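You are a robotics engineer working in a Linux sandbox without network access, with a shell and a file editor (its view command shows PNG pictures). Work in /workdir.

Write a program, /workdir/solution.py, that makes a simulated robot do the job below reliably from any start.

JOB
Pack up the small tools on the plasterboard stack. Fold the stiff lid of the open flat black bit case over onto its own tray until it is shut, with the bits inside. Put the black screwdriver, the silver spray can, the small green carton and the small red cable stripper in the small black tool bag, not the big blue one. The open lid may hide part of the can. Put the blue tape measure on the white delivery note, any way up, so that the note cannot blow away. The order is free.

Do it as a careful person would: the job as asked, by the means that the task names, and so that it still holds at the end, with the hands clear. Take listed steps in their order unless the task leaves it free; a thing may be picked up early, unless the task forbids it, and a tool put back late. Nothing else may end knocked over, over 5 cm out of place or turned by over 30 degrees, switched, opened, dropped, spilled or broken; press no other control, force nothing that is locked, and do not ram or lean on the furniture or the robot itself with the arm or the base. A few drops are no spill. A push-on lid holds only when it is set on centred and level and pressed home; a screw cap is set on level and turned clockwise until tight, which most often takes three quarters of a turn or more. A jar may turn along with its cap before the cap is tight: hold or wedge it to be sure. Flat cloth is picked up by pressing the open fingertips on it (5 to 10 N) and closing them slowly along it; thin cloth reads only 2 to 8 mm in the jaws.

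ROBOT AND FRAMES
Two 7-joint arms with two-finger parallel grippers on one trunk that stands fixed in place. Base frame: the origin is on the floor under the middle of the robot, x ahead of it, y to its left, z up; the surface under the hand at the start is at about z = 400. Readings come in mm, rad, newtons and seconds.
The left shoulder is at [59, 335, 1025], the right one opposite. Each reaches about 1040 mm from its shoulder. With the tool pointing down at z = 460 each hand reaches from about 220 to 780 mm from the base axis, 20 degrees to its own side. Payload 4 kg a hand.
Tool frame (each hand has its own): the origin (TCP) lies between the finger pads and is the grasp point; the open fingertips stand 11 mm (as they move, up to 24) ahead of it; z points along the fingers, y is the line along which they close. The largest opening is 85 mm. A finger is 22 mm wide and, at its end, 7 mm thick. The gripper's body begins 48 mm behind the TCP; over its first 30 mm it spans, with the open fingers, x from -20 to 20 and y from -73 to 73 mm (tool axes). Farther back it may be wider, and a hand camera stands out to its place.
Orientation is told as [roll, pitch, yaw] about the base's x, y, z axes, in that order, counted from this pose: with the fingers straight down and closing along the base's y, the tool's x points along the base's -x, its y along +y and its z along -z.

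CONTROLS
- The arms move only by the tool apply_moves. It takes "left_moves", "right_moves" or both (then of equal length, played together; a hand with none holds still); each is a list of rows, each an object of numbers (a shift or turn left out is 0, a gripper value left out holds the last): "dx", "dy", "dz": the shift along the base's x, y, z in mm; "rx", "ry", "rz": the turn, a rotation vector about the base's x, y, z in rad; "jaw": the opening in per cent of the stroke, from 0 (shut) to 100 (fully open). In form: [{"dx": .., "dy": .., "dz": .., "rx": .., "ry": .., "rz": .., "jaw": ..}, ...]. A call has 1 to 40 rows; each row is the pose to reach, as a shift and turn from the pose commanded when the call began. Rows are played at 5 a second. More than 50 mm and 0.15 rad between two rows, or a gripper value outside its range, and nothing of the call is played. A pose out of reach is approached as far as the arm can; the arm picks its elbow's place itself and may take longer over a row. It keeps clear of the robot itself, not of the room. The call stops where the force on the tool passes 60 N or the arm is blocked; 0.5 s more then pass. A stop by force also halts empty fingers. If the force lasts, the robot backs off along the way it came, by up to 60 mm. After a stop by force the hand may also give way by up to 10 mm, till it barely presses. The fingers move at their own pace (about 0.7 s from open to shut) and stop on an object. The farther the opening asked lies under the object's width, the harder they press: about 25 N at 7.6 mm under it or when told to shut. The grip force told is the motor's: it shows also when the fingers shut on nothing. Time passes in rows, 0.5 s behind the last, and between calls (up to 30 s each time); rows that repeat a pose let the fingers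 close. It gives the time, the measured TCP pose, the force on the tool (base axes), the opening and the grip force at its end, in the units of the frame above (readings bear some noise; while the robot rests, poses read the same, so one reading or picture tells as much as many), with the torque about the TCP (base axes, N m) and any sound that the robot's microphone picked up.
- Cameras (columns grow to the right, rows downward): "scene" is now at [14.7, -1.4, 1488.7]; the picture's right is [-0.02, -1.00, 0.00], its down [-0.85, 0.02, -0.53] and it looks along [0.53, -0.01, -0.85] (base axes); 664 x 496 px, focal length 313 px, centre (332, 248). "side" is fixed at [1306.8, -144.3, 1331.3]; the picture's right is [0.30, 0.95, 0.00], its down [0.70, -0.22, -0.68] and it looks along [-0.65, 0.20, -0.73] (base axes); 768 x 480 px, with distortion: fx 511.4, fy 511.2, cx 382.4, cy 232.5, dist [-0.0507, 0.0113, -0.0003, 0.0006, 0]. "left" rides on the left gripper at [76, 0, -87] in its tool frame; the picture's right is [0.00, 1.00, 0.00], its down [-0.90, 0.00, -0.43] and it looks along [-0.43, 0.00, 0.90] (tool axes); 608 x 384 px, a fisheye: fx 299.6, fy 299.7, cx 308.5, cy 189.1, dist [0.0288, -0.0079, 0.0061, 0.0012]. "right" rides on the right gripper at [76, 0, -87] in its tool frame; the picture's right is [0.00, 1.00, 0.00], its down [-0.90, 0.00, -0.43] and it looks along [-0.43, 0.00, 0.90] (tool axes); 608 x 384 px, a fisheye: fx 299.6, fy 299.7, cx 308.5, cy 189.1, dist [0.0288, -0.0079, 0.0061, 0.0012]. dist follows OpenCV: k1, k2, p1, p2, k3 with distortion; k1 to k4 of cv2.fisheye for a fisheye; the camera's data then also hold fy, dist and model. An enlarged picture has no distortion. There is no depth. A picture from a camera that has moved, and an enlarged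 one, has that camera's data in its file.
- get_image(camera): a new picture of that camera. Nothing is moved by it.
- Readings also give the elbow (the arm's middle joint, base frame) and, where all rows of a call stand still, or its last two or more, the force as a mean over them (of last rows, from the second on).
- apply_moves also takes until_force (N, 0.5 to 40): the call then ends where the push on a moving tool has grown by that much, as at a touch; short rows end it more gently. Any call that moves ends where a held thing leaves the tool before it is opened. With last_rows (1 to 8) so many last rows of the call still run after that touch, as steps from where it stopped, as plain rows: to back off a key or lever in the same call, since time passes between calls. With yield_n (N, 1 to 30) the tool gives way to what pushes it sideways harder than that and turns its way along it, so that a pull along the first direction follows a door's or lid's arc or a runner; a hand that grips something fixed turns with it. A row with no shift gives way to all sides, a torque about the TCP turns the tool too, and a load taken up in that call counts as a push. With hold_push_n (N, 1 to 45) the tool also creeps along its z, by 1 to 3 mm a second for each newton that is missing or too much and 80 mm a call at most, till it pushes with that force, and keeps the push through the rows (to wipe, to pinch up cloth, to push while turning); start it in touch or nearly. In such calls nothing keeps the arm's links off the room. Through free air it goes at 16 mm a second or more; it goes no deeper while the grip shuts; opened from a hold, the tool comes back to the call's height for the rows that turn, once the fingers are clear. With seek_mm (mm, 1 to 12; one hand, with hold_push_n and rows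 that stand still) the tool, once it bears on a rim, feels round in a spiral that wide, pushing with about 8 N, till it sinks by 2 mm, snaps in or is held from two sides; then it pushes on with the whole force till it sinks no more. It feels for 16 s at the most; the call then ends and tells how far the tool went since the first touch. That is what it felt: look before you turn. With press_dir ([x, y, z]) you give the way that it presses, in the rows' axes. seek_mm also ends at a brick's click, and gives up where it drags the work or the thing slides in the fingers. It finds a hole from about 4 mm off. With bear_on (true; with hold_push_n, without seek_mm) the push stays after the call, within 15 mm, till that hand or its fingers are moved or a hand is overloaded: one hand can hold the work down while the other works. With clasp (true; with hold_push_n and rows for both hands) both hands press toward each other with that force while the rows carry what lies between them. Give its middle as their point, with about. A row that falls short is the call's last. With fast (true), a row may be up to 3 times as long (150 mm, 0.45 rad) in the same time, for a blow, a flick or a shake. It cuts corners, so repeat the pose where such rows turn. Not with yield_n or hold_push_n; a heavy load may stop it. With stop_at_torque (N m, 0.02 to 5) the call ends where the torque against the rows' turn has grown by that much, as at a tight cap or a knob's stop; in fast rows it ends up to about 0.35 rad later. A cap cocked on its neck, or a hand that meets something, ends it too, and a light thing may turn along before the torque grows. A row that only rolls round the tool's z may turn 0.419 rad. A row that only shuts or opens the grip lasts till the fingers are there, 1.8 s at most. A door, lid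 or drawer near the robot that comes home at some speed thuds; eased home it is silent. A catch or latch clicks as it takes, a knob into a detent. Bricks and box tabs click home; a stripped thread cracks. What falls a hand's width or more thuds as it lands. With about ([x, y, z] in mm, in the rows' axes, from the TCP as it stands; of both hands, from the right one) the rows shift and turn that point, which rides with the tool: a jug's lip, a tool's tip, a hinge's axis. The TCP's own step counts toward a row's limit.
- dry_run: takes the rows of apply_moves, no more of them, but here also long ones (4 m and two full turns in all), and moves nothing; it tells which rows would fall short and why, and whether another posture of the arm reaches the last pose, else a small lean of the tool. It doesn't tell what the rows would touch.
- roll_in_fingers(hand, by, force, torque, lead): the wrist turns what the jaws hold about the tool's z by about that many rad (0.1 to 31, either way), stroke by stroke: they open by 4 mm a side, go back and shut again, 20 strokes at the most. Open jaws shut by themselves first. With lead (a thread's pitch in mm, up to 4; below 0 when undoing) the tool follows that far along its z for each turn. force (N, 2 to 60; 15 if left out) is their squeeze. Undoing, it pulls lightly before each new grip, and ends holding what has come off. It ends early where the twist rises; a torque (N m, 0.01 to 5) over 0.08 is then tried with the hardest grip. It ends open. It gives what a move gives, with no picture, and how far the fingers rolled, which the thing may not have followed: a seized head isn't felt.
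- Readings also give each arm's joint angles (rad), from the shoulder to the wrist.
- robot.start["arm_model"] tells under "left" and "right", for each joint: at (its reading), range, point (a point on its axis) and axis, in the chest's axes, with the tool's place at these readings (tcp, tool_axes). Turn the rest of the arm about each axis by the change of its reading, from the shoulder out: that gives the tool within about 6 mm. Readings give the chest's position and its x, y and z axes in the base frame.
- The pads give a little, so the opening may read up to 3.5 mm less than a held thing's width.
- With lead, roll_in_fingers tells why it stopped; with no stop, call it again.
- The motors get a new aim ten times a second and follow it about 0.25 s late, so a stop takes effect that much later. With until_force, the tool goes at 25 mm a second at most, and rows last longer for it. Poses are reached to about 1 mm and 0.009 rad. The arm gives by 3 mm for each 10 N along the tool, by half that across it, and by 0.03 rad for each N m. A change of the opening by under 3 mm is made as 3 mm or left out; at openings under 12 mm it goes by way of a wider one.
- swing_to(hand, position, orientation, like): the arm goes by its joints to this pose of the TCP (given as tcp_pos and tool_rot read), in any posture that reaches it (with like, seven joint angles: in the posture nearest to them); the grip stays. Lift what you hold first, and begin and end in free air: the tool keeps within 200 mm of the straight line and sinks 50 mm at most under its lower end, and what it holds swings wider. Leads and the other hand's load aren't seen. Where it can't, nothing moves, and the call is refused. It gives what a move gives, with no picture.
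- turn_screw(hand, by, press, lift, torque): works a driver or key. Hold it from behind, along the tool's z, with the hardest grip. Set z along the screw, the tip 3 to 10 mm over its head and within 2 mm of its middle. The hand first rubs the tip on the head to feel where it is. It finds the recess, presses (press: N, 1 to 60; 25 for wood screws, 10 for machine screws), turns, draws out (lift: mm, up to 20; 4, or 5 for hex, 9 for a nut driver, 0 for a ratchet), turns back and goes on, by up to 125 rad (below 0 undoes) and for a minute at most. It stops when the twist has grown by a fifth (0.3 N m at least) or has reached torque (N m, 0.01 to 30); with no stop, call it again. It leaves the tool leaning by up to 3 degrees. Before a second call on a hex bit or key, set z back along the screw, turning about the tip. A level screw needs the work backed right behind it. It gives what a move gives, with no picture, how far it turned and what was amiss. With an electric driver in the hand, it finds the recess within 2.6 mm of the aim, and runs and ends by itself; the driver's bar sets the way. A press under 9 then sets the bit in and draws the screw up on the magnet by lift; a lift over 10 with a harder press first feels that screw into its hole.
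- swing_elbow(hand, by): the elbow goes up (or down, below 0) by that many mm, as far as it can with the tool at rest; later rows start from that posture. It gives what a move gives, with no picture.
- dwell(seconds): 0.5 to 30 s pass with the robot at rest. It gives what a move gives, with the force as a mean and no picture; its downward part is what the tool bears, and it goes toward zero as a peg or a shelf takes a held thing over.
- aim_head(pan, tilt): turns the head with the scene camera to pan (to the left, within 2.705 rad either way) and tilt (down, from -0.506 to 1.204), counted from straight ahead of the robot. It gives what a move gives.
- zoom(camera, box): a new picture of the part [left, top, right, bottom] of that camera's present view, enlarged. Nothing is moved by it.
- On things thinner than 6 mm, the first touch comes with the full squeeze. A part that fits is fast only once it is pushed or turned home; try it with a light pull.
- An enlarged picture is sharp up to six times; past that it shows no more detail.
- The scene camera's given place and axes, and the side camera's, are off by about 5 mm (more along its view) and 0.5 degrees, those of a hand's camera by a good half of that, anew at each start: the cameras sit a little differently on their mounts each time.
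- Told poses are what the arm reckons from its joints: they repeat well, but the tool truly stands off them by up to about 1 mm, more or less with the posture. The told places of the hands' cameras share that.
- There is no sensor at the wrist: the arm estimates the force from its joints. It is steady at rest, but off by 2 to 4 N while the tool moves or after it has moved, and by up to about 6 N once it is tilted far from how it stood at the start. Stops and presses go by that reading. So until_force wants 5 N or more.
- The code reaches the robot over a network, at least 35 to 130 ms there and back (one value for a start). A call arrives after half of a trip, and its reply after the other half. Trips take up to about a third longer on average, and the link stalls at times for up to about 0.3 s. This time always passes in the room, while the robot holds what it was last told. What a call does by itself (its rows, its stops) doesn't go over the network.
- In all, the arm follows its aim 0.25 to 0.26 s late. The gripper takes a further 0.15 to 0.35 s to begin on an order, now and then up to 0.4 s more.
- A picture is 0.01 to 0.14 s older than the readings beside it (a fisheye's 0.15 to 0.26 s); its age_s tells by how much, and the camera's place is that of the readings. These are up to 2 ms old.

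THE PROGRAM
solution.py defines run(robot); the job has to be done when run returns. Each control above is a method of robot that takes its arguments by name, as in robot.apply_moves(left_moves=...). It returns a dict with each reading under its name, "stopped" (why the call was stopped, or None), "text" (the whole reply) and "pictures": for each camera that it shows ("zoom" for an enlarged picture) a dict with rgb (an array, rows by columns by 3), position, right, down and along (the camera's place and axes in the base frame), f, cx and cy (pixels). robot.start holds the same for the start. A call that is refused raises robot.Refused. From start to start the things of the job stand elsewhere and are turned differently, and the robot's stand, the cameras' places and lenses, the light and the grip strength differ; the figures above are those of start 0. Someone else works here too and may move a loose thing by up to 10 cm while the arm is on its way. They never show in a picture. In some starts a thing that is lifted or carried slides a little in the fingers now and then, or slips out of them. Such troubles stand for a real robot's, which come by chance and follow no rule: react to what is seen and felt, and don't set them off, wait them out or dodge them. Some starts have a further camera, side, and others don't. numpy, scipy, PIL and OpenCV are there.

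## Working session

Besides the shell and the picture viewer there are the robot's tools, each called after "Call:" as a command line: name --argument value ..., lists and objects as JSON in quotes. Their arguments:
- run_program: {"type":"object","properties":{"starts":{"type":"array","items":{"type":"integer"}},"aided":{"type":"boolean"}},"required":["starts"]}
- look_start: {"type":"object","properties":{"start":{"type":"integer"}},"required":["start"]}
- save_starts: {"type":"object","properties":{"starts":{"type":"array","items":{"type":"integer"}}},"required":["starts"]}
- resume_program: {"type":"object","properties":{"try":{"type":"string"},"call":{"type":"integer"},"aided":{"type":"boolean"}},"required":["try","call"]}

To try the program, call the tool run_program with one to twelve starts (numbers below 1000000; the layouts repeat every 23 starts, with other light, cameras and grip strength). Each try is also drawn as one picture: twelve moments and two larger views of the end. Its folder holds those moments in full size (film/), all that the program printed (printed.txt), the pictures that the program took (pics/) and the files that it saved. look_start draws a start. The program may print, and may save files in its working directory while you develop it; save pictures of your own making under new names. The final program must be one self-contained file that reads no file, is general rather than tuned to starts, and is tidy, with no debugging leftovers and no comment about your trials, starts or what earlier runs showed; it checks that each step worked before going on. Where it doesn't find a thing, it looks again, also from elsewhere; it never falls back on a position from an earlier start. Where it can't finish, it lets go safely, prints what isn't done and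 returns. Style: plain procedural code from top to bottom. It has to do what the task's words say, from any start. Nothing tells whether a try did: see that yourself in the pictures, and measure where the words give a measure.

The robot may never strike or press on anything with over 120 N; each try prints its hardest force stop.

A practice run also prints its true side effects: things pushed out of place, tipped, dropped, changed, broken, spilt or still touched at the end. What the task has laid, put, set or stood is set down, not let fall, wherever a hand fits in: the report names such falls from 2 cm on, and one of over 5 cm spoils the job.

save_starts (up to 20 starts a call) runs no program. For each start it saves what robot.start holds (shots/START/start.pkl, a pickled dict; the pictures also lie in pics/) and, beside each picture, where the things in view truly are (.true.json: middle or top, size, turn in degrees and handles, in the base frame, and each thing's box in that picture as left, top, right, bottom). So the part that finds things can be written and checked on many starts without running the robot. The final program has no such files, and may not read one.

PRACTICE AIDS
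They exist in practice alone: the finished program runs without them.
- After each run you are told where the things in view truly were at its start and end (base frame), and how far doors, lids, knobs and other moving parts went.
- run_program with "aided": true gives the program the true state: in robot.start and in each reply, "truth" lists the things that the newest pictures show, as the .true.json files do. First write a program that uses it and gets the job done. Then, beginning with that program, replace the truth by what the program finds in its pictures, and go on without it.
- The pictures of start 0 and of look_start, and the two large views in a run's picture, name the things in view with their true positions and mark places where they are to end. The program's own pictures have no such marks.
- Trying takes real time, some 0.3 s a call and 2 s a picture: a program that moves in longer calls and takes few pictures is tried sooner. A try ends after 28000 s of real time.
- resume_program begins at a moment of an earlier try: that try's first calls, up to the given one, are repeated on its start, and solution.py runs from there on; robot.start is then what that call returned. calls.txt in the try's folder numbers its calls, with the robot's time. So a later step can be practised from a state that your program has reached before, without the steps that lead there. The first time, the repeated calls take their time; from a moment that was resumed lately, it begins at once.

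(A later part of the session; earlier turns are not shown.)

```bash
cd /workdir; cat dev/p0_head.py dev/p1_motion.py
```

```text
"""Packs up the small tools on the plasterboard stack.

Things are found by fitting their known shapes to the pictures, each hold is planned together with the
place where the thing is to be set down, and each step is checked by sight, grip width or touch.
Lengths are in mm and angles in rad, in the base frame.
"""
import itertools

import cv2
import numpy as np
from scipy.spatial.transform import Rotation

TABLE = 400.0
UP = np.array([0.0, 0.0, 1.0])
HANDS = ("left", "right")

WRIST, UPPER_ARM, FOREARM = 309.5, 420.9, 314.4
MAX_STRETCH, MIN_STRETCH = 728.0, 300.0

BAG_ROOM, BAG_FLOOR, BAG_RIM = np.array([132.0, 80.0]), 421.0, 605.0
HINGE_BACK, HINGE_HEIGHT, LID_LENGTH, LID_THICKNESS = 57.0, 11.0, 117.0, 11.0


# ---------------------------------------------------------------- shapes
# A shape is a list of convex parts, each an array of corners; x runs along the thing and z up from the table.

def slab(half_width, *sections):
    """A part with flat sides, from (x, bottom, top) sections."""
    return np.array([[x, y, z] for x, *levels in sections for z in levels for y in (-half_width, half_width)], float)


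def block(length, width, height):
    return slab(width / 2, (-length / 2, 0, height), (length / 2, 0, height))


def rod(height, *sections):
    """A round part that lies along x, from (x, radius) sections."""
    angles = np.arange(12) * np.pi / 6
    return np.array([[x, r * np.cos(a), height + r * np.sin(a)] for x, r in sections for a in angles])


def disc(radius, bottom, top):
    angles = np.arange(20) * np.pi / 10
    return np.array([[radius * np.cos(a), radius * np.sin(a), z] for z in (bottom, top) for a in angles])


def bit_case(degrees):
    """The tray, with its front toward +x, and the lid opened by so much."""
    lid = slab(70, (2, 0, LID_THICKNESS), (LID_LENGTH, 0, LID_THICKNESS))
    lid = Rotation.from_euler("y", -degrees, degrees=True).apply(lid) + [-HINGE_BACK, 0, HINGE_HEIGHT]
    return [block(110, 140, HINGE_HEIGHT), lid]


LID_ANGLES = (100, 110, 88, 70, 45, 20, 0)

# Each thing has one shape for each way in which it can rest.
SHAPES = {
    "carton": [[block(70, 50, 40)], [block(70, 40, 50)], [block(50, 40, 70)]],
    "stripper": [[slab(15, (-30, 0, 12), (-16, 0, 26), (16, 0, 26), (30, 0, 12))]],
    "screwdriver": [[rod(15.5, (-107, 10), (-100, 16), (-30, 16), (-5, 8)), rod(15.5, (-5, 3.5), (107, 3.5))]],
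    "can": [[rod(26, (-67, 26), (38, 26), (52, 14)), rod(26, (52, 11), (67, 11))]],
    "tape": [[slab(16, (-36, 5, 45), (-26, 0, 60), (-10, 0, 67), (10, 0, 67), (26, 0, 60), (36, 5, 45))],
             [block(72, 66, 32)]],
    "note": [[block(148, 105, 1)]],
    "case": [bit_case(degrees) for degrees in LID_ANGLES],
    "bag": [[block(295, 190, 180)]],
    "big bag": [[block(520, 310, 235)]],
    "spool": [[disc(85, 68, 73), disc(85, 0, 5)]],
}

# Where along a thing the pads may take it, the best place first.
HOLD_PLACES = {"carton": (0, -12, 12), "stripper": (0, -8, 8), "screwdriver": (-52, -40, -66),
               "can": (-8, 10, 24, -28), "tape": (0,)}
PITCHES = np.radians([-20, -10, 0, 8, 15, 21, 27, 33, 39])

TASKS = {"case": "the bit case is not shut", "tape": "the tape measure is not on the delivery note",
         "screwdriver": "the screwdriver is not in the bag", "stripper": "the cable stripper is not in the bag",
         "carton": "the green carton is not in the bag", "can": "the spray can is not in the bag"}


def unit(angle):
    return np.array([np.cos(angle), np.sin(angle), 0.0])


def wrap(angle):
    return (angle + np.pi) % (2 * np.pi) - np.pi


def turned(points, angle):
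    """Points turned about the upright axis; the angle may be an array that broadcasts against them."""
    c, s = np.cos(angle), np.sin(angle)
    x, y = c * points[..., 0] - s * points[..., 1], s * points[..., 0] + c * points[..., 1]
    return np.stack([x, y, points[..., 2] + 0 * x], -1)


def placed(points, spot):
    """Points of a shape that stands on the table at spot = [x, y, yaw]."""
    spot = np.asarray(spot, float)
    return turned(np.asarray(points, float), spot[..., 2]) + spot * [1, 1, 0] + TABLE * UP


def shape_of(thing):
    return SHAPES[thing["name"]][thing["rest"]]


def size_of(thing):
    return np.ptp(np.vstack(shape_of(thing)), axis=0)


# ---------------------------------------------------------------- poses and reach
# A pose is [x, y, z, heading, pitch, roll]. The heading is the side on which the hand's camera sits,
# the pitch swings the fingers toward that side, and the roll turns the hand about that direction.

def axes_of(poses):
    angles = np.asarray(poses, float)[..., [3, 5, 4]] * [1, 1, -1]
    turn = Rotation.from_euler("ZXY", angles.reshape(-1, 3)).as_matrix()
    return turn.reshape(angles.shape + (3,)) * [1, -1, -1]


def shifted(pose, by):
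    return pose + np.r_[by, 0, 0, 0]


def bearing(job, hand, poses):
    """The direction from the shoulder; at this heading the last joint stands in the middle of its range."""
    offset = poses[..., :3] - job["shoulder"][hand]
    return np.arctan2(offset[..., 1], offset[..., 0])


def pose_now(job, hand):
    place = np.array(job["read"][hand + "_tcp_pos"])
    turn = Rotation.from_euler("xyz", job["read"][hand + "_tool_rot"]).as_matrix() * [-1, -1, 1]
    heading, roll, pitch = Rotation.from_matrix(turn).as_euler("ZXY")
    joints = job["read"][hand + "_joint angles"]
    twist = joints[6] + joints[4] * np.cos(joints[5])
    near = bearing(job, hand, place) + (-twist if hand == "left" else twist)
    return np.r_[place, near + wrap(heading - near), -pitch, roll]


def opening_now(job, hand):
    return job["read"][hand + "_gripper_width"]


def unwound(job, hand, poses):
    poses = np.array(poses, float)
    middle = bearing(job, hand, poses)
    poses[..., 3] = middle + wrap(poses[..., 3] - middle)
    return poses


def strain(job, hand, poses):
    """How awkward poses are for an arm; infinite where they are out of its reach."""
    fingers = axes_of(poses)[..., 2]
    arm = poses[..., :3] - WRIST * fingers - job["shoulder"][hand]
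    stretch = np.linalg.norm(arm, axis=-1)
    bend = np.arccos(np.clip((arm * fingers).sum(-1) / stretch, -1, 1))
    straight = np.arccos(np.clip((stretch ** 2 + FOREARM ** 2 - UPPER_ARM ** 2) / (2 * stretch * FOREARM), -1, 1))
    twist = np.abs(wrap(poses[..., 3] - bearing(job, hand, poses)))
    cost = (np.maximum(stretch - 705, 0) ** 2 / 500 + 2 * np.maximum(straight + 0.15 - bend, 0)
            + 3 * np.maximum(twist - 2.3, 0))
    return np.where((stretch > MAX_STRETCH) | (stretch < MIN_STRETCH), np.inf, cost)


# ---------------------------------------------------------------- room for the hand
# The hand and its load are balls [x, y, z, radius]; what stands on the table is upright prisms
# [x, y, yaw, half length, half width, corner radius, top].

def tip_length(opening):
    return 24 - 13 * (opening / 85) ** 2.3


def hand_balls(opening):
    tip, half = tip_length(opening), opening / 2
    knuckle, elbow = np.array([half + 22, tip - 49]), np.array([55 + 0.095 * opening, -64 - 0.27 * opening])
    balls = []
    for x, y in itertools.product((-1, 1), repeat=2):
        balls += [[5 * x, y * (half + 6), tip - back, 7] for back in (6, 18, 30)]
        balls += [[10 * x, y * side, z, 8.5] for side, z in np.linspace(knuckle, elbow - [1, 0], 4)]
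        balls += [[-42, 8 * y, -102 + 10 * x, 13]]
    balls += [[0, 0, -68, 20], [0, -24, -80, 20], [0, 24, -80, 20], [81, 0, -99, 22], [55, 0, -114, 9]]
    balls += [[60, y, -152, 17] for y in (-30, 0, 30)]
    balls += [[0, 0, z, 39] for z in range(-125, -290, -25)] + [[0, 0, -WRIST, 60]]
    return np.array(balls, float)


def shape_balls(thing):
    balls = []
    for part in shape_of(thing):
        low, high = part.min(0), part.max(0)
        radius = min(9, (high - low).min() / 2)
        xs = np.linspace(low[0] + radius, high[0] - radius, int((high - low)[0] / 22) + 2)
        ys, zs = ((low[i] + radius, high[i] - radius) for i in (1, 2))
        balls += [[x, y, z, radius] for x, y, z in itertools.product(xs, ys, zs)]
    return np.unique(balls, axis=0)


def prisms(job, without=None):
    rows = []
    for name, thing in job["things"].items():
        if name in (without, "note"):
            continue
        for part in shape_of(thing):
            low, high = part.min(0), part.max(0)
            middle, half = placed((low + high) / 2, thing["spot"]), (high - low) / 2
            corner = half[0] if name == "spool" else 0
            rows.append([*middle[:2], thing["spot"][2], *half[:2], corner, TABLE + high[2]])
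        if name == "bag":
            rows += [[*thing["spot"], 152, 100, 15, BAG_RIM], [*thing["spot"], 65, 145, 40, TABLE + 175]]
        if name == "big bag":
            rows += [[*thing["spot"], 255, 180, 10, TABLE + 105], [*thing["spot"], 230, 115, 0, TABLE + 330]]
    return np.array(rows)


def balls_at(poses, balls):
    return poses[..., None, :3] + balls[:, :3] @ np.swapaxes(axes_of(poses), -1, -2)


def beside(points, prism):
    """The distance from a prism in plan view, below zero inside it."""
    local = np.abs(turned(points - [prism[0], prism[1], 0], -prism[2])[..., :2]) - prism[3:5] + prism[5]
    return np.linalg.norm(np.maximum(local, 0), axis=-1) + np.minimum(local.max(-1), 0) - prism[5]


def clearance(points, radii, obstacles):
    gap = np.full(points.shape[:-2], np.inf)
    for prism in obstacles:
        side, above = beside(points, prism), points[..., 2] - prism[6]
        distance = np.hypot(np.maximum(side, 0), np.maximum(above, 0)) + np.minimum(np.maximum(side, above), 0)
        gap = np.minimum(gap, (distance - radii).min(-1))
    return gap


def rise_needed(poses, balls, obstacles, margin):
    points = balls_at(poses, balls)
    level = np.full(points.shape[:-1], TABLE)
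    for prism in obstacles:
        level = np.where(beside(points, prism) < balls[:, 3] + 25, np.maximum(level, prism[6]), level)
    return np.maximum((level + margin + balls[:, 3] - points[..., 2]).max(-1), 0)


# ---------------------------------------------------------------- moving

def line_through(poses, step=45.0):
    """Poses at most one row apart, along straight legs."""
    path = []
    for a, b in zip(poses[:-1], poses[1:]):
        count = int(max(np.linalg.norm(b[:3] - a[:3]) / step, np.linalg.norm(b[3:] - a[3:]) / 0.12)) + 1
        path += list(np.linspace(a, b, count + 1)[1:])


def route(job, hand, start, goal, balls, margin):
    """A way that stays in reach and rises over whatever lies between its ends."""
    way = np.vstack([start, line_through([start, goal], 35)])
    arm = way[:, :3] - WRIST * axes_of(way)[..., 2] - job["shoulder"][hand]
    out = np.hypot(arm[:, 0], arm[:, 1])
    allowed = np.clip(out, 250, np.sqrt(np.maximum(MAX_STRETCH ** 2 - arm[:, 2] ** 2, 250 ** 2)))
    way[1:, :2] += (arm[:, :2] * (allowed / out - 1)[:, None])[1:]
    needed = way[:, 2] + rise_needed(way, balls, prisms(job), margin)
    rows_apart = np.abs(np.subtract.outer(np.arange(len(way)), np.arange(len(way))))
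    way[:, 2] = (needed - 28 * np.maximum(rows_apart - 1, 0)).max(1)
    return line_through([start, *way])


def rows_for(job, hand, path, opening=None):
    now = pose_now(job, hand)
    turns = Rotation.from_matrix(axes_of(path) @ axes_of(now).T).as_rotvec()
    jaw = {} if opening is None else {"jaw": float(np.clip(opening / 0.85, 0, 100))}
    return {hand + "_moves": [dict(zip(("dx", "dy", "dz", "rx", "ry", "rz"), map(float, row)), **jaw)
                              for row in np.c_[path[:, :3] - now[:3], turns]]}


def in_reach(job, hand, path):
    chosen = np.unique(np.linspace(0, len(path) - 1, min(40, len(path) // 2 + 2)).round().astype(int))
    try:
        return "short" not in job["robot"].dry_run(**rows_for(job, hand, path[chosen]))["text"]
    except job["robot"].Refused:
        return False


def play(job, hand, path, opening=None, **options):
    """Runs a path, and tells whether the hand came to its end without a stop."""
    job["parked"].discard(hand)
    path = line_through([pose_now(job, hand), *path], 49)
    for first in range(0, len(path), 39):
        part = path[first:first + 39]
        reply = job["robot"].apply_moves(**rows_for(job, hand, np.vstack([part, part[-1]]), opening), **options)
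        job["read"].update(reply)
        if reply["stopped"] or np.linalg.norm(reply[hand + "_tcp_pos"] - part[-1, :3]) > 12:
            return False
    return True


def move(job, hand, *poses, step=45.0, **options):
    return play(job, hand, line_through([pose_now(job, hand), *poses], step), **options)


def set_jaws(job, hand, opening):
    rows = rows_for(job, hand, pose_now(job, hand)[None], opening)
    job["read"].update(job["robot"].apply_moves(**rows))


def empty_route(job, hand, goal):
    return route(job, hand, pose_now(job, hand), goal, hand_balls(85), 50)


def park(job, hand):
    """Takes an empty hand up and to the side, with the elbow up and the wrist unwound."""
    if hand in job["parked"]:
        return
    side = 1 if hand == "left" else -1
    goal = np.array([300, 600 * side, 950, 0.85 * side, 0, 0])
    now = pose_now(job, hand)
    high = shifted(now, max(0, 720 - now[2]) * UP)
    way = np.vstack([line_through([now, high]), route(job, hand, high, goal, hand_balls(85), 50)])
    arrived = play(job, hand, way)
    joints = np.array(job["read"][hand + "_joint angles"])
    if pose_now(job, hand)[2] > 700 and (not arrived or abs(joints[4]) > 1 or abs(joints[6]) > 1 or joints[5] < 0):
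        turn = Rotation.from_matrix(axes_of(goal) * [-1, 1, -1]).as_euler("xyz")
        try:
            job["read"].update(job["robot"].swing_to(hand=hand, position=goal[:3].tolist(), orientation=turn.tolist(),
                                                     like=[-0.85, 0.25, 0, 1.92, 0, 0.98, 0]))
        except job["robot"].Refused:
            return
    job["parked"].add(hand)


def make_room_for(job, hand):
    park(job, HANDS[1 - HANDS.index(hand)])
```

```bash
cd /workdir; cat dev/p2_vision.py dev/p3_plan.py
```

```text
# ---------------------------------------------------------------- seeing

def project(view, points):
    offset = points - view["position"]
    x, y, z = offset @ view["right"], offset @ view["down"], offset @ view["along"]
    if view.get("model") == "fisheye":
        radius = np.hypot(x, y) + 1e-6
        angle = np.arctan2(radius, z)
        scale = angle * np.polyval([*view["dist"][::-1], 1], angle ** 2) / radius
    else:
        scale = 1 / np.maximum(z, 1)
    return np.stack([view["cx"] + view["f"] * x * scale, view["cy"] + view["f"] * y * scale], -1).astype(np.float32)


def robot_balls(job):
    """Both arms and hands as they stand, with their loads."""
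    balls = []
    for hand in HANDS:
        pose, own = pose_now(job, hand), hand_balls(opening_now(job, hand))
        if job["load"] and job["load"]["hand"] == hand:
            own = np.vstack([own, job["load"]["balls"]])
        balls.append(np.c_[balls_at(pose, own), own[:, 3]])
        shoulder, elbow = job["shoulder"][hand], job["read"][hand + "_elbow"]
        joints = [shoulder - 280 * UP, shoulder, elbow, pose[:3] - WRIST * axes_of(pose)[:, 2]]
        balls += [np.c_[np.linspace(a, b, 10), np.full(10, 66)] for a, b in zip(joints, joints[1:])]
    return np.vstack(balls)


def prepare(picture, balls, centre):
    return dict(picture)


def look(job, camera, box=None):
    if box is None:
        picture = job["robot"].get_image(camera=camera)["pictures"][camera]
    else:
        picture = job["robot"].zoom(camera=camera, box=box)["pictures"]["zoom"]
    return prepare(picture, robot_balls(job), job["centre"])


def find(job, name, views, near=None):
    return None


def bare(job, points):
    return np.ones(points.shape[:-1], bool)


# ---------------------------------------------------------------- looking about

def overview(job):
    """Pictures of the work area from the head, with both arms out of the way."""
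    for hand in HANDS:
        park(job, hand)
    ahead = np.arctan2(job["centre"][1], job["centre"][0])
    job["read"].update(job["robot"].aim_head(pan=float(ahead), tilt=1.05))
    whole = look(job, "scene")
    tiles = placed([[450, 210, 0], [450, -210, 0], [800, 260, 0], [800, -260, 0]], [0, 0, ahead])
    return [look(job, "scene", [int(u - 105), int(v - 79), int(u + 105), int(v + 79)])
            for u, v in project(whole, tiles)]


def survey(job, height=860.0):
    """Pictures of the work area from both hands and from the head."""
    ahead = np.arctan2(job["centre"][1], job["centre"][0])
    views = []
    for hand, side in (("right", -1), ("left", 1)):
        if job["things"]:
            make_room_for(job, hand)
        for out, pitch in ((740, 0.3), (430, 0.15)):
            pose = np.r_[placed([out, 240 * side, height - TABLE], [0, 0, ahead]), ahead, pitch, 0]
            play(job, hand, empty_route(job, hand, pose), opening=85)
            views.append(look(job, hand))
        park(job, hand)
    job["views"] = views + overview(job)


def locate(job, name):
    """Looks for a thing in the last survey, then in new ones from other heights."""
    for height in (None, 860.0, 790.0):
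        if height:
            survey(job, height)
        thing = find(job, name, job["views"]) if job["views"] else None
        if thing:
            job["things"][name] = thing
            return True
    return False


def look_again(job, hand, name):
    """Renews the place of a known thing with a hand's camera. Gives how far it is off, or None."""
    before = job["things"][name]
    thing = find(job, name, [look(job, hand)], before)
    if thing is None:
        return None
    job["things"][name] = thing
    probe = np.array([[-30, 0, 0], [30, 0, 0]])
    return np.linalg.norm(placed(probe, thing["spot"]) - placed(probe, before["spot"]), axis=1).max()


def forget(job, name):
    job["things"].pop(name, None)
    job["views"] = []


# ---------------------------------------------------------------- planning holds and places

def holds_for(thing):
    """Tool poses in the thing's own frame, and how little each is liked."""
    name, (_, width, height) = thing["name"], size_of(thing)
    level = {"can": 26, "screwdriver": 15.5, "tape": max(height - 22, height / 2)}.get(name, height - 11)
    tip = tip_length(width)
    holds, dislike = [], []
    for heading, (rank, along), pitch in itertools.product((0, np.pi), enumerate(HOLD_PLACES[name]), PITCHES):
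        fingers = axes_of([0, 0, 0, heading, pitch, 0])[:, 2]
        back = max(tip - 13, tip + (3 + 11 * abs(np.sin(pitch)) - level) / np.cos(pitch))
        holds.append(np.r_[[along, 0, level] - back * fingers, heading, pitch, 0])
        dislike.append(0.25 * rank + pitch ** 2)
    return np.array(holds), np.array(dislike)


def hold_poses(holds, spots):
    spots = np.asarray(spots, float)[..., None, :]
    place = placed(holds[..., :3], spots)
    return np.concatenate([place, holds[..., 3:] + spots[..., 2:] * [1, 0, 0]], -1)


def load_balls(thing, hold):
    balls = shape_balls(thing)
    return np.c_[(balls[:, :3] - hold[:3]) @ axes_of(hold), balls[:, 3]]


def hold_costs(job, hand, thing, holds, spots):
    """The cost of each hold (last axis) with the thing at each spot."""
    poses = hold_poses(holds, spots)
    cost = strain(job, hand, poses)
    possible = np.isfinite(cost)
    if possible.any():
        balls = hand_balls(min(85, size_of(thing)[1] + 28))
        gap = clearance(balls_at(poses[possible], balls), balls[:, 3], prisms(job, thing["name"]))
        cost[possible] += np.where(gap < -2, np.inf, np.maximum(22 - gap, 0) ** 2 / 100)
    return cost


def bag_places(job, hand, thing, hold, count=1):
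    """The best poses, as (cost, pose), in which a held thing would lie on the bag's floor."""
    bag = job["things"]["bag"]["spot"]
    if np.linalg.norm(bag[:2] - job["shoulder"][hand][:2]) > 900:
        return []
    load = load_balls(thing, hold)
    balls = np.vstack([load, hand_balls(size_of(thing)[1]), hand_balls(size_of(thing)[1] + 12)])
    turns = np.array([[0, 0, 0, end + skew, hold[4], roll] for end in (0, np.pi)
                      for skew in np.radians([-24, -12, 0, 12, 24]) for roll in np.radians(np.arange(-20, 21, 4))])
    turns[:, 2] = BAG_FLOOR + 8 - (balls_at(turns, load)[..., 2] - load[:, 3]).min(1)
    points = balls_at(turns, balls)
    over = np.maximum(points[..., 2] - BAG_RIM, 0)
    reach = np.where(over < balls[:, 3], np.sqrt(np.maximum(balls[:, 3] ** 2 - over ** 2, 0)), -np.inf)[..., None]
    low, high = (points[..., :2] - reach).min(1), (points[..., :2] + reach).max(1)
    grid = np.array(list(itertools.product(range(-90, 91, 10), range(-40, 41, 5))), float)
    gaps = BAG_ROOM - np.maximum(high[:, None] + grid, -low[:, None] - grid)
    which, where = np.nonzero(gaps.min(-1) > 3)
    if not len(which):
        return []
    local = turns[which] + np.c_[grid[where], np.zeros((len(where), 4))]
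    poses = np.c_[placed(local[:, :3] - TABLE * UP, bag), local[:, 3:] + [bag[2], 0, 0]]
    cost = strain(job, hand, poses) + (np.maximum([16, 12] - gaps[which, where], 0) ** 2).sum(-1) / 25
    cost += 4 * local[:, 5] ** 2 + np.sin(local[:, 3]) ** 2
    cost += crowding(job, local[:, None, :2] + points[which, :len(load), :2])
    best = []
    while len(best) < count and np.isfinite(cost.min()):
        i = cost.argmin()
        best.append((cost[i], unwound(job, hand, poses[i])))
        cost[np.linalg.norm((local[:, :2] - local[i, :2]) / [35, 18], axis=1) < 1] = np.inf
    return best


def crowding(job, points):
    """How much of a thing (points in the bag's frame) would come to lie on what is in the bag."""
    cost = np.zeros(len(points))
    for packed in job["packed"]:
        middle = packed.mean(0)
        cost += 3 * np.exp(-((points.mean(1) - middle) ** 2 / [60 ** 2, 30 ** 2]).sum(-1))
    return cost


def note_spots(job):
    note = job["things"]["note"]["spot"]
    return np.array([[*note[:2], note[2] + turn] for turn in np.arange(12) * np.pi / 6])


def goal_costs(job, hand, thing, holds):
    """What it costs to bring the thing to its goal with each hold."""
    if thing["name"] == "tape":
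        return hold_costs(job, hand, thing, holds, note_spots(job)).min(0)
    return np.array([(bag_places(job, hand, thing, hold) or [[np.inf]])[0][0] for hold in holds])


def free_spots(job, thing):
    """Spots on bare board, among the things that stand on it, where a thing can be laid down for a while."""
    known = np.array([other["spot"][:2] for other in job["things"].values()] + job["board"], np.float32)
    hull = cv2.convexHull(known)
    cells = itertools.product(*(np.arange(low, high, 40) for low, high in zip(known.min(0), known.max(0))))
    spots = np.array([[x, y, yaw] for x, y in cells if cv2.pointPolygonTest(hull, (float(x), float(y)), True) > 30
                      for yaw in np.arange(12) * np.pi / 6])
    balls = shape_balls(thing)
    points = placed(balls[:, :3], spots[:, None])
    obstacles = list(prisms(job, thing["name"]))
    if "note" in job["things"]:
        obstacles.append(np.r_[job["things"]["note"]["spot"], 50, 28, 0, TABLE + 50])
    gap = clearance(points, balls[:, 3], obstacles)
    cost = np.maximum(60 - gap, 0) / 30 + 6 * (1 - bare(job, points * [1, 1, 0] + TABLE * UP).mean(1))
    best = [i for i in np.argsort(cost)[:360] if gap[i] > 20]
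    return spots[best], cost[best]


def plans_for(job, thing):
    """Ways to take a thing, the best first: straight to its goal, or to a spot from where the goal can be reached."""
    holds, dislike = holds_for(thing)
    take = {hand: hold_costs(job, hand, thing, holds, thing["spot"]) + dislike for hand in HANDS}
    finish = {hand: goal_costs(job, hand, thing, holds) for hand in HANDS}
    plans = []
    for hand in HANDS:
        turn = unwound(job, hand, hold_poses(holds, thing["spot"]))[:, 3] - pose_now(job, hand)[3]
        take[hand] += 0.1 * np.abs(turn) + 0.5 * (hand in job["parked"])
        plans += [{"cost": cost, "hand": hand, "hold": hold, "relay": None}
                  for cost, hold in zip(take[hand] + finish[hand], holds)]
    if min(plan["cost"] for plan in plans) > 6:
        spots, rough = free_spots(job, thing)
        there = {hand: hold_costs(job, hand, thing, holds, spots) for hand in HANDS}
        onward = rough + np.minimum(*((there[hand] + dislike + finish[hand]).min(1) for hand in HANDS))
        for hand in HANDS:
            costs = 4 + take[hand] + there[hand] + onward[:, None]
            plans += [{"cost": cost.min(), "hand": hand, "hold": hold, "relay": spots[np.argsort(cost)[:6]]}
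                      for cost, hold in zip(costs.T, holds) if len(cost)]
    return sorted((plan for plan in plans if np.isfinite(plan["cost"])), key=lambda plan: plan["cost"])


def way_out(job, thing, hold, grasp):
    """Poses that lift a thing off the table, first drawing it out from under anything that overhangs it."""
    balls = load_balls(thing, hold)
    options = []
    for slide, sign in itertools.product((0, 20, 40, 60, 80), (-1, 1)):
        end = shifted(grasp, sign * slide * unit(grasp[3]) + 7 * UP)
        gap = clearance(balls_at(end, balls), balls[:, 3], prisms(job, thing["name"]))
        options.append((slide / 8 - min(gap, 2) * 3, end))
    end = min(options, key=lambda option: option[0])[1]
    return [shifted(grasp, 7 * UP), end, shifted(end, 20 * UP)]


def goal_poses(job, thing, plan):
    """Poses, the best first, in which the planned hold sets the thing down."""
    hand, hold = plan["hand"], plan["hold"]
    if plan["relay"] is None and thing["name"] != "tape":
        return [pose for _, pose in bag_places(job, hand, thing, hold, 4)]
    spots = note_spots(job) if plan["relay"] is None else plan["relay"]
    poses = unwound(job, hand, hold_poses(hold[None], spots)[:, 0])
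    cost = hold_costs(job, hand, thing, hold[None], spots)[:, 0]
    if plan["relay"] is None:
        cost += 0.2 * np.abs(wrap(spots[:, 2] - thing["spot"][2]))
    else:
        cost += np.arange(len(spots))
    return [poses[i] for i in np.argsort(cost)[:4] if np.isfinite(cost[i])]


def carrying_balls(thing, hold):
    return np.vstack([load_balls(thing, hold), hand_balls(size_of(thing)[1])])


def choose_plan(job, thing):
    """The best plan that the arm can really follow, from where it stands to the release."""
    for plan in plans_for(job, thing)[:12]:
        hand, hold = plan["hand"], plan["hold"]
        make_room_for(job, hand)
        grasp = unwound(job, hand, hold_poses(hold[None], thing["spot"])[0])
        approach = empty_route(job, hand, shifted(grasp, 100 * UP))
        out = way_out(job, thing, hold, grasp)
        taking = np.vstack([approach, line_through([approach[-1], grasp, *out])])
        if not in_reach(job, hand, taking):
            continue
        for goal in goal_poses(job, thing, plan)[:2]:
            carry = route(job, hand, out[-1], goal, carrying_balls(thing, hold), 25)
            if in_reach(job, hand, np.vstack([taking, carry, line_through([carry[-1], goal])])):
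                return dict(plan, grasp=grasp, approach=approach, out=out)
    return None
```

```bash
cd /workdir; cat dev/p4_task.py dev/wrap.py dev/truthy.py dev/build.py solution.py
```

```text
# ---------------------------------------------------------------- the lid

def lid_strokes(job):
    """Paths, as (hand, poses), on which shut fingertips follow the lid's back round the hinge; the best first."""
    case = job["things"]["case"]
    angles = np.radians(np.arange(LID_ANGLES[case["rest"]] + 14, 5, -4))
    radii = np.interp(angles, [0.8, 1.75], [88, 105])
    off = LID_THICKNESS + 11
    tips = placed(np.c_[radii * np.cos(angles) - off * np.sin(angles) - HINGE_BACK, 0 * angles,
                        radii * np.sin(angles) + off * np.cos(angles) + HINGE_HEIGHT], case["spot"])
    balls, leans = hand_balls(0), np.radians([-24, -12, 0, 12, 24])
    strokes = []
    for hand, turn, pitch, roll in itertools.product(HANDS, (0, np.pi), leans, leans):
        first = unwound(job, hand, np.r_[tips[0], case["spot"][2] + turn, pitch, roll])
        poses = np.c_[tips - 14 * axes_of(first)[:, 2], np.tile(first[3:], (len(tips), 1))]
        gap = clearance(balls_at(poses, balls), balls[:, 3], prisms(job, "case")).min()
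        cost = (strain(job, hand, poses).max() + 6 * (pitch ** 2 + roll ** 2) + max(20 - gap, 0) ** 2 / 50
                + 0.1 * abs(first[3] - pose_now(job, hand)[3]) + 0.5 * (hand in job["parked"]))
        if np.isfinite(cost):
            strokes.append((cost, hand, poses))
    return [stroke[1:] for stroke in sorted(strokes, key=lambda stroke: stroke[0])]


def over_case(job):
    """Brings a hand over the case until it has seen it where it was thought to be. Gives the hand and its stroke."""
    off = np.inf
    for _ in range(4):
        for hand, stroke in lid_strokes(job)[:8]:
            make_room_for(job, hand)
            approach = empty_route(job, hand, shifted(stroke[len(stroke) // 2], 110 * UP))
            if in_reach(job, hand, np.vstack([approach, shifted(stroke[0], 60 * UP), stroke])):
                break
        else:
            return None
        if off < 15 and np.linalg.norm(approach[-1, :3] - pose_now(job, hand)[:3]) < 40:
            return hand, stroke
        play(job, hand, approach, opening=85)
        off = look_again(job, hand, "case")
        if off is None:
            forget(job, "case")
            return None
    return None


def shut_case(job):
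    """Folds the lid over and presses it until its catch takes."""
    for force in (20, 30, 40, 40):
        if "case" not in job["things"] and not locate(job, "case"):
            return False
        found = over_case(job)
        if found is None:
            continue
        hand, stroke = found
        now = pose_now(job, hand)
        move(job, hand, np.r_[stroke[0, :2], now[2], stroke[0, 3:]], opening=0)
        clicked = level = False
        if move(job, hand, stroke[0]) and play(job, hand, stroke[1:]):
            for press in (force, 40):
                move(job, hand, shifted(pose_now(job, hand), -32 * UP), step=2.5, until_force=press)
                clicked = "click" in job["read"]["text"]
                if clicked:
                    break
            now = pose_now(job, hand)
            lowest = (balls_at(now, hand_balls(0))[:, 2] - hand_balls(0)[:, 3]).min()
            level = abs(lowest - (TABLE + HINGE_HEIGHT + LID_THICKNESS)) < 4
        move(job, hand, np.r_[pose_now(job, hand)[:2], TABLE + 200, stroke[-1, 3:]])
        set_jaws(job, hand, 85)
        if look_again(job, hand, "case") is None:
            forget(job, "case")
        elif LID_ANGLES[job["things"]["case"]["rest"]] == 0 and (clicked or level):
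            return True
    return False


# ---------------------------------------------------------------- taking and setting down

def holding(job):
    load = job["load"]
    return abs(opening_now(job, load["hand"]) - load["opening"]) < 5 and "left the" not in job["read"]["text"]


def take(job, name):
    """Picks a thing up and keeps the plan for it as the job's load. Tells whether it is in the hand."""
    off = np.inf
    for _ in range(5):
        thing = job["things"][name]
        plan = choose_plan(job, thing)
        if plan is None:
            for hand in HANDS:
                park(job, hand)
            forget(job, name)
            return False
        hand = plan["hand"]
        away = plan["approach"][-1] - pose_now(job, hand)
        if off < 25 and np.linalg.norm(away[:3]) < 40 and np.linalg.norm(away[3:]) < 0.45:
            break
        play(job, hand, plan["approach"], opening=85)
        off = look_again(job, hand, name)
        if off is None:
            forget(job, name)
            return False
    else:
        return False
    _, width, height = size_of(thing)
    grasp, wide = plan["grasp"], min(85, width + 28)
    above = shifted(grasp, (TABLE + height + 30 - grasp[2]) * UP)
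    if move(job, hand, plan["approach"][-1], above, opening=wide):
        move(job, hand, grasp, step=5, until_force=9)
    if np.linalg.norm(pose_now(job, hand)[:3] - grasp[:3]) < 7:
        set_jaws(job, hand, width - 9)
        if -7 < opening_now(job, hand) - width < 7 and job["read"][hand + "_gripper_force"] > 5:
            job["load"] = dict(plan, thing=job["things"].pop(name), opening=opening_now(job, hand),
                               balls=load_balls(thing, plan["hold"]))
            job["views"] = []
            if move(job, hand, *plan["out"], step=12) and holding(job):
                return True
            job["things"][name] = thing
            let_go(job)
            return False
    set_jaws(job, hand, wide)
    move(job, hand, shifted(grasp, 100 * UP))
    return False


def let_go(job):
    """Opens the hand a little and draws it straight up, clear of what is round it."""
    load, job["load"] = job["load"], None
    hand = load["hand"]
    set_jaws(job, hand, min(85, load["opening"] + 14))
    now = pose_now(job, hand)
    rise = rise_needed(now, hand_balls(85), prisms(job), 25)
    move(job, hand, shifted(now, 30 * UP), shifted(now, max(rise, 100) * UP), step=30)
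    set_jaws(job, hand, 85)


def carry_over(job, goal):
    """Carries the load, low over the table, to above the first of its goal poses that the arm reaches."""
    load = job["load"]
    hand = load["hand"]
    for pose in goal:
        way = route(job, hand, pose_now(job, hand), pose, carrying_balls(load["thing"], load["hold"]), 25)
        if in_reach(job, hand, np.vstack([way, line_through([way[-1], pose])])):
            return pose if play(job, hand, way) and holding(job) else None
    return None


def touch_down(job, pose, free_above):
    """Lowers the load until it touches. Gives how far above the pose that was, or None without a touch."""
    hand = job["load"]["hand"]
    start = shifted(pose, free_above * UP)
    if pose_now(job, hand)[2] > start[2] + 40:
        move(job, hand, np.r_[pose[:2], pose_now(job, hand)[2], pose[3:]])
    if move(job, hand, start, step=30):
        move(job, hand, shifted(pose, -9 * UP), step=3, until_force=6)
    return pose_now(job, hand)[2] - pose[2]


def put_on_table(job):
    """Sets the load on the note or on its relay spot, and sees where it has come to rest."""
    load = job["load"]
    hand, thing = load["hand"], load["thing"]
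    pose = carry_over(job, goal_poses(job, thing, load))
    if pose is None:
        return False
    if touch_down(job, pose, 14) > 14 or not holding(job):
        return False
    hold = load["hold"]
    yaw = pose[3] - hold[3]
    job["things"][thing["name"]] = dict(thing, spot=np.r_[(pose[:3] - turned(hold[:3], yaw))[:2], yaw])
    let_go(job)
    if look_again(job, hand, thing["name"]) is None:
        forget(job, thing["name"])
    return True


def put_in_bag(job):
    """Sets the load down in the bag, on the lowest of the places that it feels."""
    load = job["load"]
    hand, thing = load["hand"], load["thing"]
    if carry_over(job, goal_poses(job, thing, load)) is None:
        return False
    top = pose_now(job, hand)[2]
    look_again(job, hand, "bag")
    felt = []
    for pose in goal_poses(job, thing, load):
        over = np.r_[pose[:2], top, pose[3:]]
        if not in_reach(job, hand, line_through([pose_now(job, hand), over, pose])):
            continue
        move(job, hand, over)
        felt.append(touch_down(job, pose, 70))
        if not holding(job):
            return False
        if felt[-1] < 45:
            bag = job["things"]["bag"]["spot"]
            job["packed"].append(turned(balls_at(pose, load["balls"]) - bag * [1, 1, 0], -bag[2])[:, :2])
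            let_go(job)
            return True
        move(job, hand, over)
    return False


def give_up_load(job):
    """After a failed delivery: lays the load back on the table if it is still held, and frees the hand."""
    load = job["load"]
    hand, thing = load["hand"], load["thing"]
    if holding(job):
        spots, rough = free_spots(job, thing)
        cost = rough + hold_costs(job, hand, thing, load["hold"][None], spots)[:, 0]
        load["relay"] = np.vstack([spots[np.argsort(cost)[:6]], thing["spot"]])
        if put_on_table(job):
            return
    let_go(job)
    forget(job, thing["name"])


def on_note(job):
    tape, note = job["things"].get("tape"), job["things"].get("note")
    if tape is None or note is None:
        return False
    offset = turned(np.r_[tape["spot"][:2] - note["spot"][:2], 0], -note["spot"][2])
    return abs(offset[0]) < 40 and abs(offset[1]) < 22


def deliver(job, name):
    """Brings one thing to its goal, by way of the table where one hand cannot reach both."""
    goal = "note" if name == "tape" else "bag"
    for _ in range(8):
        if not all(needed in job["things"] or locate(job, needed) for needed in (goal, name)):
            return False
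        if name == "tape" and on_note(job):
            return True
        if not take(job, name):
            continue
        hand = job["load"]["hand"]
        if job["load"]["relay"] is None and goal == "bag":
            if put_in_bag(job):
                return True
        elif put_on_table(job) and name == "tape" and look_again(job, hand, "note") is None:
            forget(job, "note")
        if job["load"]:
            give_up_load(job)
    return name == "tape" and on_note(job)


# ---------------------------------------------------------------- the job

def run(robot):
    start = robot.start
    job = {"robot": robot, "read": dict(start), "things": {}, "views": [], "parked": set(), "load": None,
           "packed": [], "board": [],
           "shoulder": {hand: np.add(start["chest position"], start["arm_model"][hand]["point"][1]) for hand in HANDS},
           "centre": np.add(start["left_tcp_pos"], start["right_tcp_pos"]) * [0.5, 0.5, 0] + TABLE * UP}
    survey(job)
    for name in SHAPES:
        thing = find(job, name, job["views"])
        if thing:
            job["things"][name] = thing
            job["board"].append(thing["spot"][:2])
    done = {"case": shut_case(job)}
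    for name in ("tape", "screwdriver", "stripper", "carton", "can"):
        done[name] = deliver(job, name)
    for hand in HANDS:
        park(job, hand)
    for name, complaint in TASKS.items():
        if not done[name]:
            print("Not done:", complaint)
"dev hooks round prog: log, picture records, optional truth-backed find"
import sys, pickle, time, functools, traceback, numpy as np
sys.path.insert(0,'/workdir/dev')
import prog, truthy
np.set_printoptions(suppress=True,precision=2,linewidth=200)
def run(robot,use_truth=False,entry=None):
    logf=open('log.txt','w'); log=functools.partial(print,file=logf,flush=True)
    S=dict(truth=None,depth=0,t=0,n=0); shots=[]; finds=[]
    class Spy:
        start=robot.start; Refused=robot.Refused
        def __getattr__(s,k):
            def f(**kw):
                S['n']+=1
                try: r=getattr(robot,k)(**kw)
                except robot.Refused as e: log('   '*S['depth'],'REFUSED',k,e); raise
                S['t']=r.get('time_s',S['t'])
                if r['pictures']: S['truth']=r.get('truth')
                if k=='dry_run':
                    if 'short' in r['text']: log('   '*S['depth'],'dry:',r['text'][:170])
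                elif k in('apply_moves','swing_to'):
                    h=kw.get('hand') or ('left' if 'left_moves' in kw else 'right')
                    extra=[l[:110] for l in r['text'].split('\n') if not l.startswith(('left_','right_','chest','head','time_s','left joints','right joints'))]
                    log('   '*S['depth'],f"#{S['n']} {r['time_s']:.0f}s {k[:5]} {h} n={len(kw.get(h+'_moves',[]))}",np.round(r[h+'_tcp_pos']).tolist(),'w',r[h+'_gripper_width'],r[h+'_gripper_force'],'F',r[h+'_wrist_force'],'J',np.round(r[h+'_joint angles'],1).tolist(),*extra)
                return r
            return f
    prep=prog.prepare
    def prepare(picture,balls,centre):
        v=prep(picture,balls,centre); v['id']=len(shots); v['truth']=S['truth']
        shots.append(dict(picture=picture,balls=balls,centre=centre,truth=S['truth'],t=S['t'])); return v
    prog.prepare=prepare
    find=prog.find
    def find2(job,name,views,near=None):
        T={}
        for v in views: T.update(truthy.convert(v['truth']))
        if 'bag' in T and 'fix' not in S: S['fix']=truthy.fixtures(T['bag']['spot'])
        T.update(S.get('fix',{})); t=T.get(name)
        if t and name not in('bag','big bag','case','note','spool') and t['raw'].get('foot_top_z',[400])[0]>412: t=None
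        t0=time.process_time()
        if use_truth:
            r=t and {k:t[k] for k in('name','rest','spot')}
            if r and near and name in('bag','note','carton','tape','stripper') and abs(prog.wrap(r['spot'][2]-near['spot'][2]))>np.pi/2: r['spot'][2]+=np.pi
        else: r=find(job,name,views,near)
        finds.append(dict(name=name,views=[v['id'] for v in views],near=near,found=r,truth=t,things=dict(job['things'])))
        log('   '*S['depth'],'find',name,[v['id'] for v in views],r and (r['spot'],r['rest'],round(r.get('score',0),2)),'true',t and (t['spot'],t['rest']),f'{time.process_time()-t0:.1f}s')
        return r
    prog.find=find2
    def trace(n,show=lambda r:r):
        f=getattr(prog,n,None)
        if f is None: return
        def g(job,*a,**k):
            log('   '*S['depth'],'>',n,*[x for x in a if isinstance(x,str)]); S['depth']+=1; t0=time.process_time()
            r=f(job,*a,**k); S['depth']-=1; log('   '*S['depth'],'<',n,show(r),f'cpu {time.process_time()-t0:.1f}'); return r
        setattr(prog,n,g)
    for n in 'survey locate shut_case deliver take put_on_table put_in_bag give_up_load touch_down'.split(): trace(n)
    trace('choose_plan',lambda p:p and (p['hand'],round(p['cost'],1),p['hold'],None if p['relay'] is None else p['relay'][0],p['out'][1][:3]-p['grasp'][:3]))
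    trace('carry_over')
    try: (entry or prog.run)(Spy())
    except Exception: log(traceback.format_exc()); raise
    finally: pickle.dump(dict(shots=shots,finds=finds),open('rec.pkl','wb'))
import numpy as np
NAMES={'panel pins box':'carton','cable stripper':'stripper','flat screwdriver':'screwdriver','silicone spray can':'can','tape measure':'tape','delivery note':'note','bit case lid':'case','small tool bag':'bag'}
LID=(100,110,88,70,45,20,0)
def convert(truth):
    out={}
    for t in truth or []:
        n=NAMES.get(t['name'])
        if not n: continue
        rest=0
        if n=='case':
            a=np.array(t['axis']); y=np.arctan2(a[0],-a[1]); c=np.array(t['pivot'][:2])+57*np.array([np.cos(y),np.sin(y)]); spot=[*c,y]; rest=int(np.argmin(np.abs(np.array(LID)-t['now'])))
        elif n=='note':
            c=np.array(t['own_corners']); d=c[2]-c[1]; spot=[*t['centre'][:2],np.arctan2(d[1],d[0])]
        else:
            y=np.radians(t['yaw'])-(np.pi/2 if n=='can' else 0); spot=[*(t.get('centre') or t['top'])[:2],y]
            if n in('tape','carton') and 'foot_top_z' in t:
                h=t['foot_top_z'][1]-t['foot_top_z'][0]; rest=int(np.argmin(np.abs(np.array([67,32] if n=='tape' else [40,50,70])-h)))
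        out[n]=dict(name=n,rest=rest,spot=np.array(spot,float),raw=t)
    return out
def fixtures(bag):
    "blue bag and spool from the (unmoved) black bag"
    r=bag[2]-np.radians(6); c,s=np.cos(r),np.sin(r); f=lambda x,y,a:np.array([bag[0]+c*(x-302)-s*(y-707),bag[1]+s*(x-302)+c*(y-707),a+r])
    return {'spool':dict(name='spool',rest=0,spot=f(683,451,0)),'big bag':dict(name='big bag',rest=0,spot=f(962,175,np.radians(94)))}
import glob
s=''.join(open(f).read() for f in sorted(glob.glob('/workdir/dev/p[0-9]_*.py')))
open('/workdir/dev/prog.py','w').write(s)
import sys; sys.path.insert(0,'/workdir/dev')
import wrap
def run(robot): wrap.run(robot,use_truth=True)
```

```bash
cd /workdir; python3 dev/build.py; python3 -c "
import sys; sys.path.insert(0,'dev'); import prog; print('ok')"
```

```text
ok
```

Call:
run_program --starts '[2]' --aided true

```text
start 2: the program ran to its end; ended at 207 s after 136 calls; force stops 0; side effects: none; picture: runs/008_start2/film.png
truly, at the start (base frame, mm): bit case lid middle [581.0, 229.0, 468.0], turned to 100.0 degrees (shut 0.0, open 110.0); flat screwdriver middle [300.0, 350.0, 415.0], turned 0.0 degrees; small tool bag top [302.0, 707.0, 421.0], turned 6.0 degrees; silicone spray can middle [709.0, 334.0, 426.0], turned -36.0 degrees; cable stripper middle [504.0, 537.0, 413.0], turned -100.0 degrees; panel pins box middle [352.0, -57.0, 420.0], turned -163.0 degrees; tape measure middle [536.0, 68.0, 433.0], turned -78.0 degrees; delivery note middle [340.0, 180.0, 400.0], its own corners [[281.0, 111.0, 400.0], [385.0, 101.0, 400.0], [399.0, 249.0, 400.0], [295.0, 259.0, 400.0]], 100% lying open; earth wire spool middle [683.0, 451.0, 436.0], turned 0.0 degrees
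truly, at the end (base frame, mm): bit case lid middle [505.0, 245.0, 419.0], turned to -0.0 degrees (shut 0.0, open 110.0); flat screwdriver middle [300.0, 701.0, 452.0], turned 6.0 degrees; small tool bag top [302.0, 707.0, 421.0], turned 6.0 degrees; silicone spray can middle [319.0, 658.0, 458.0], turned -78.0 degrees; cable stripper middle [355.0, 726.0, 461.0], turned 10.0 degrees; panel pins box middle [220.0, 730.0, 470.0], turned -179.0 degrees; tape measure middle [342.0, 180.0, 434.0], turned -66.0 degrees; delivery note middle [338.0, 180.0, 400.0], its own corners [[278.0, 112.0, 400.0], [382.0, 101.0, 400.0], [398.0, 248.0, 400.0], [293.0, 259.0, 400.0]], 100% lying open
truly, parts that move: bit case lid turns from 0 (shut) to 110 (open) degrees: 100 at the start, -0 to 100 on the way, -0 at the end
```

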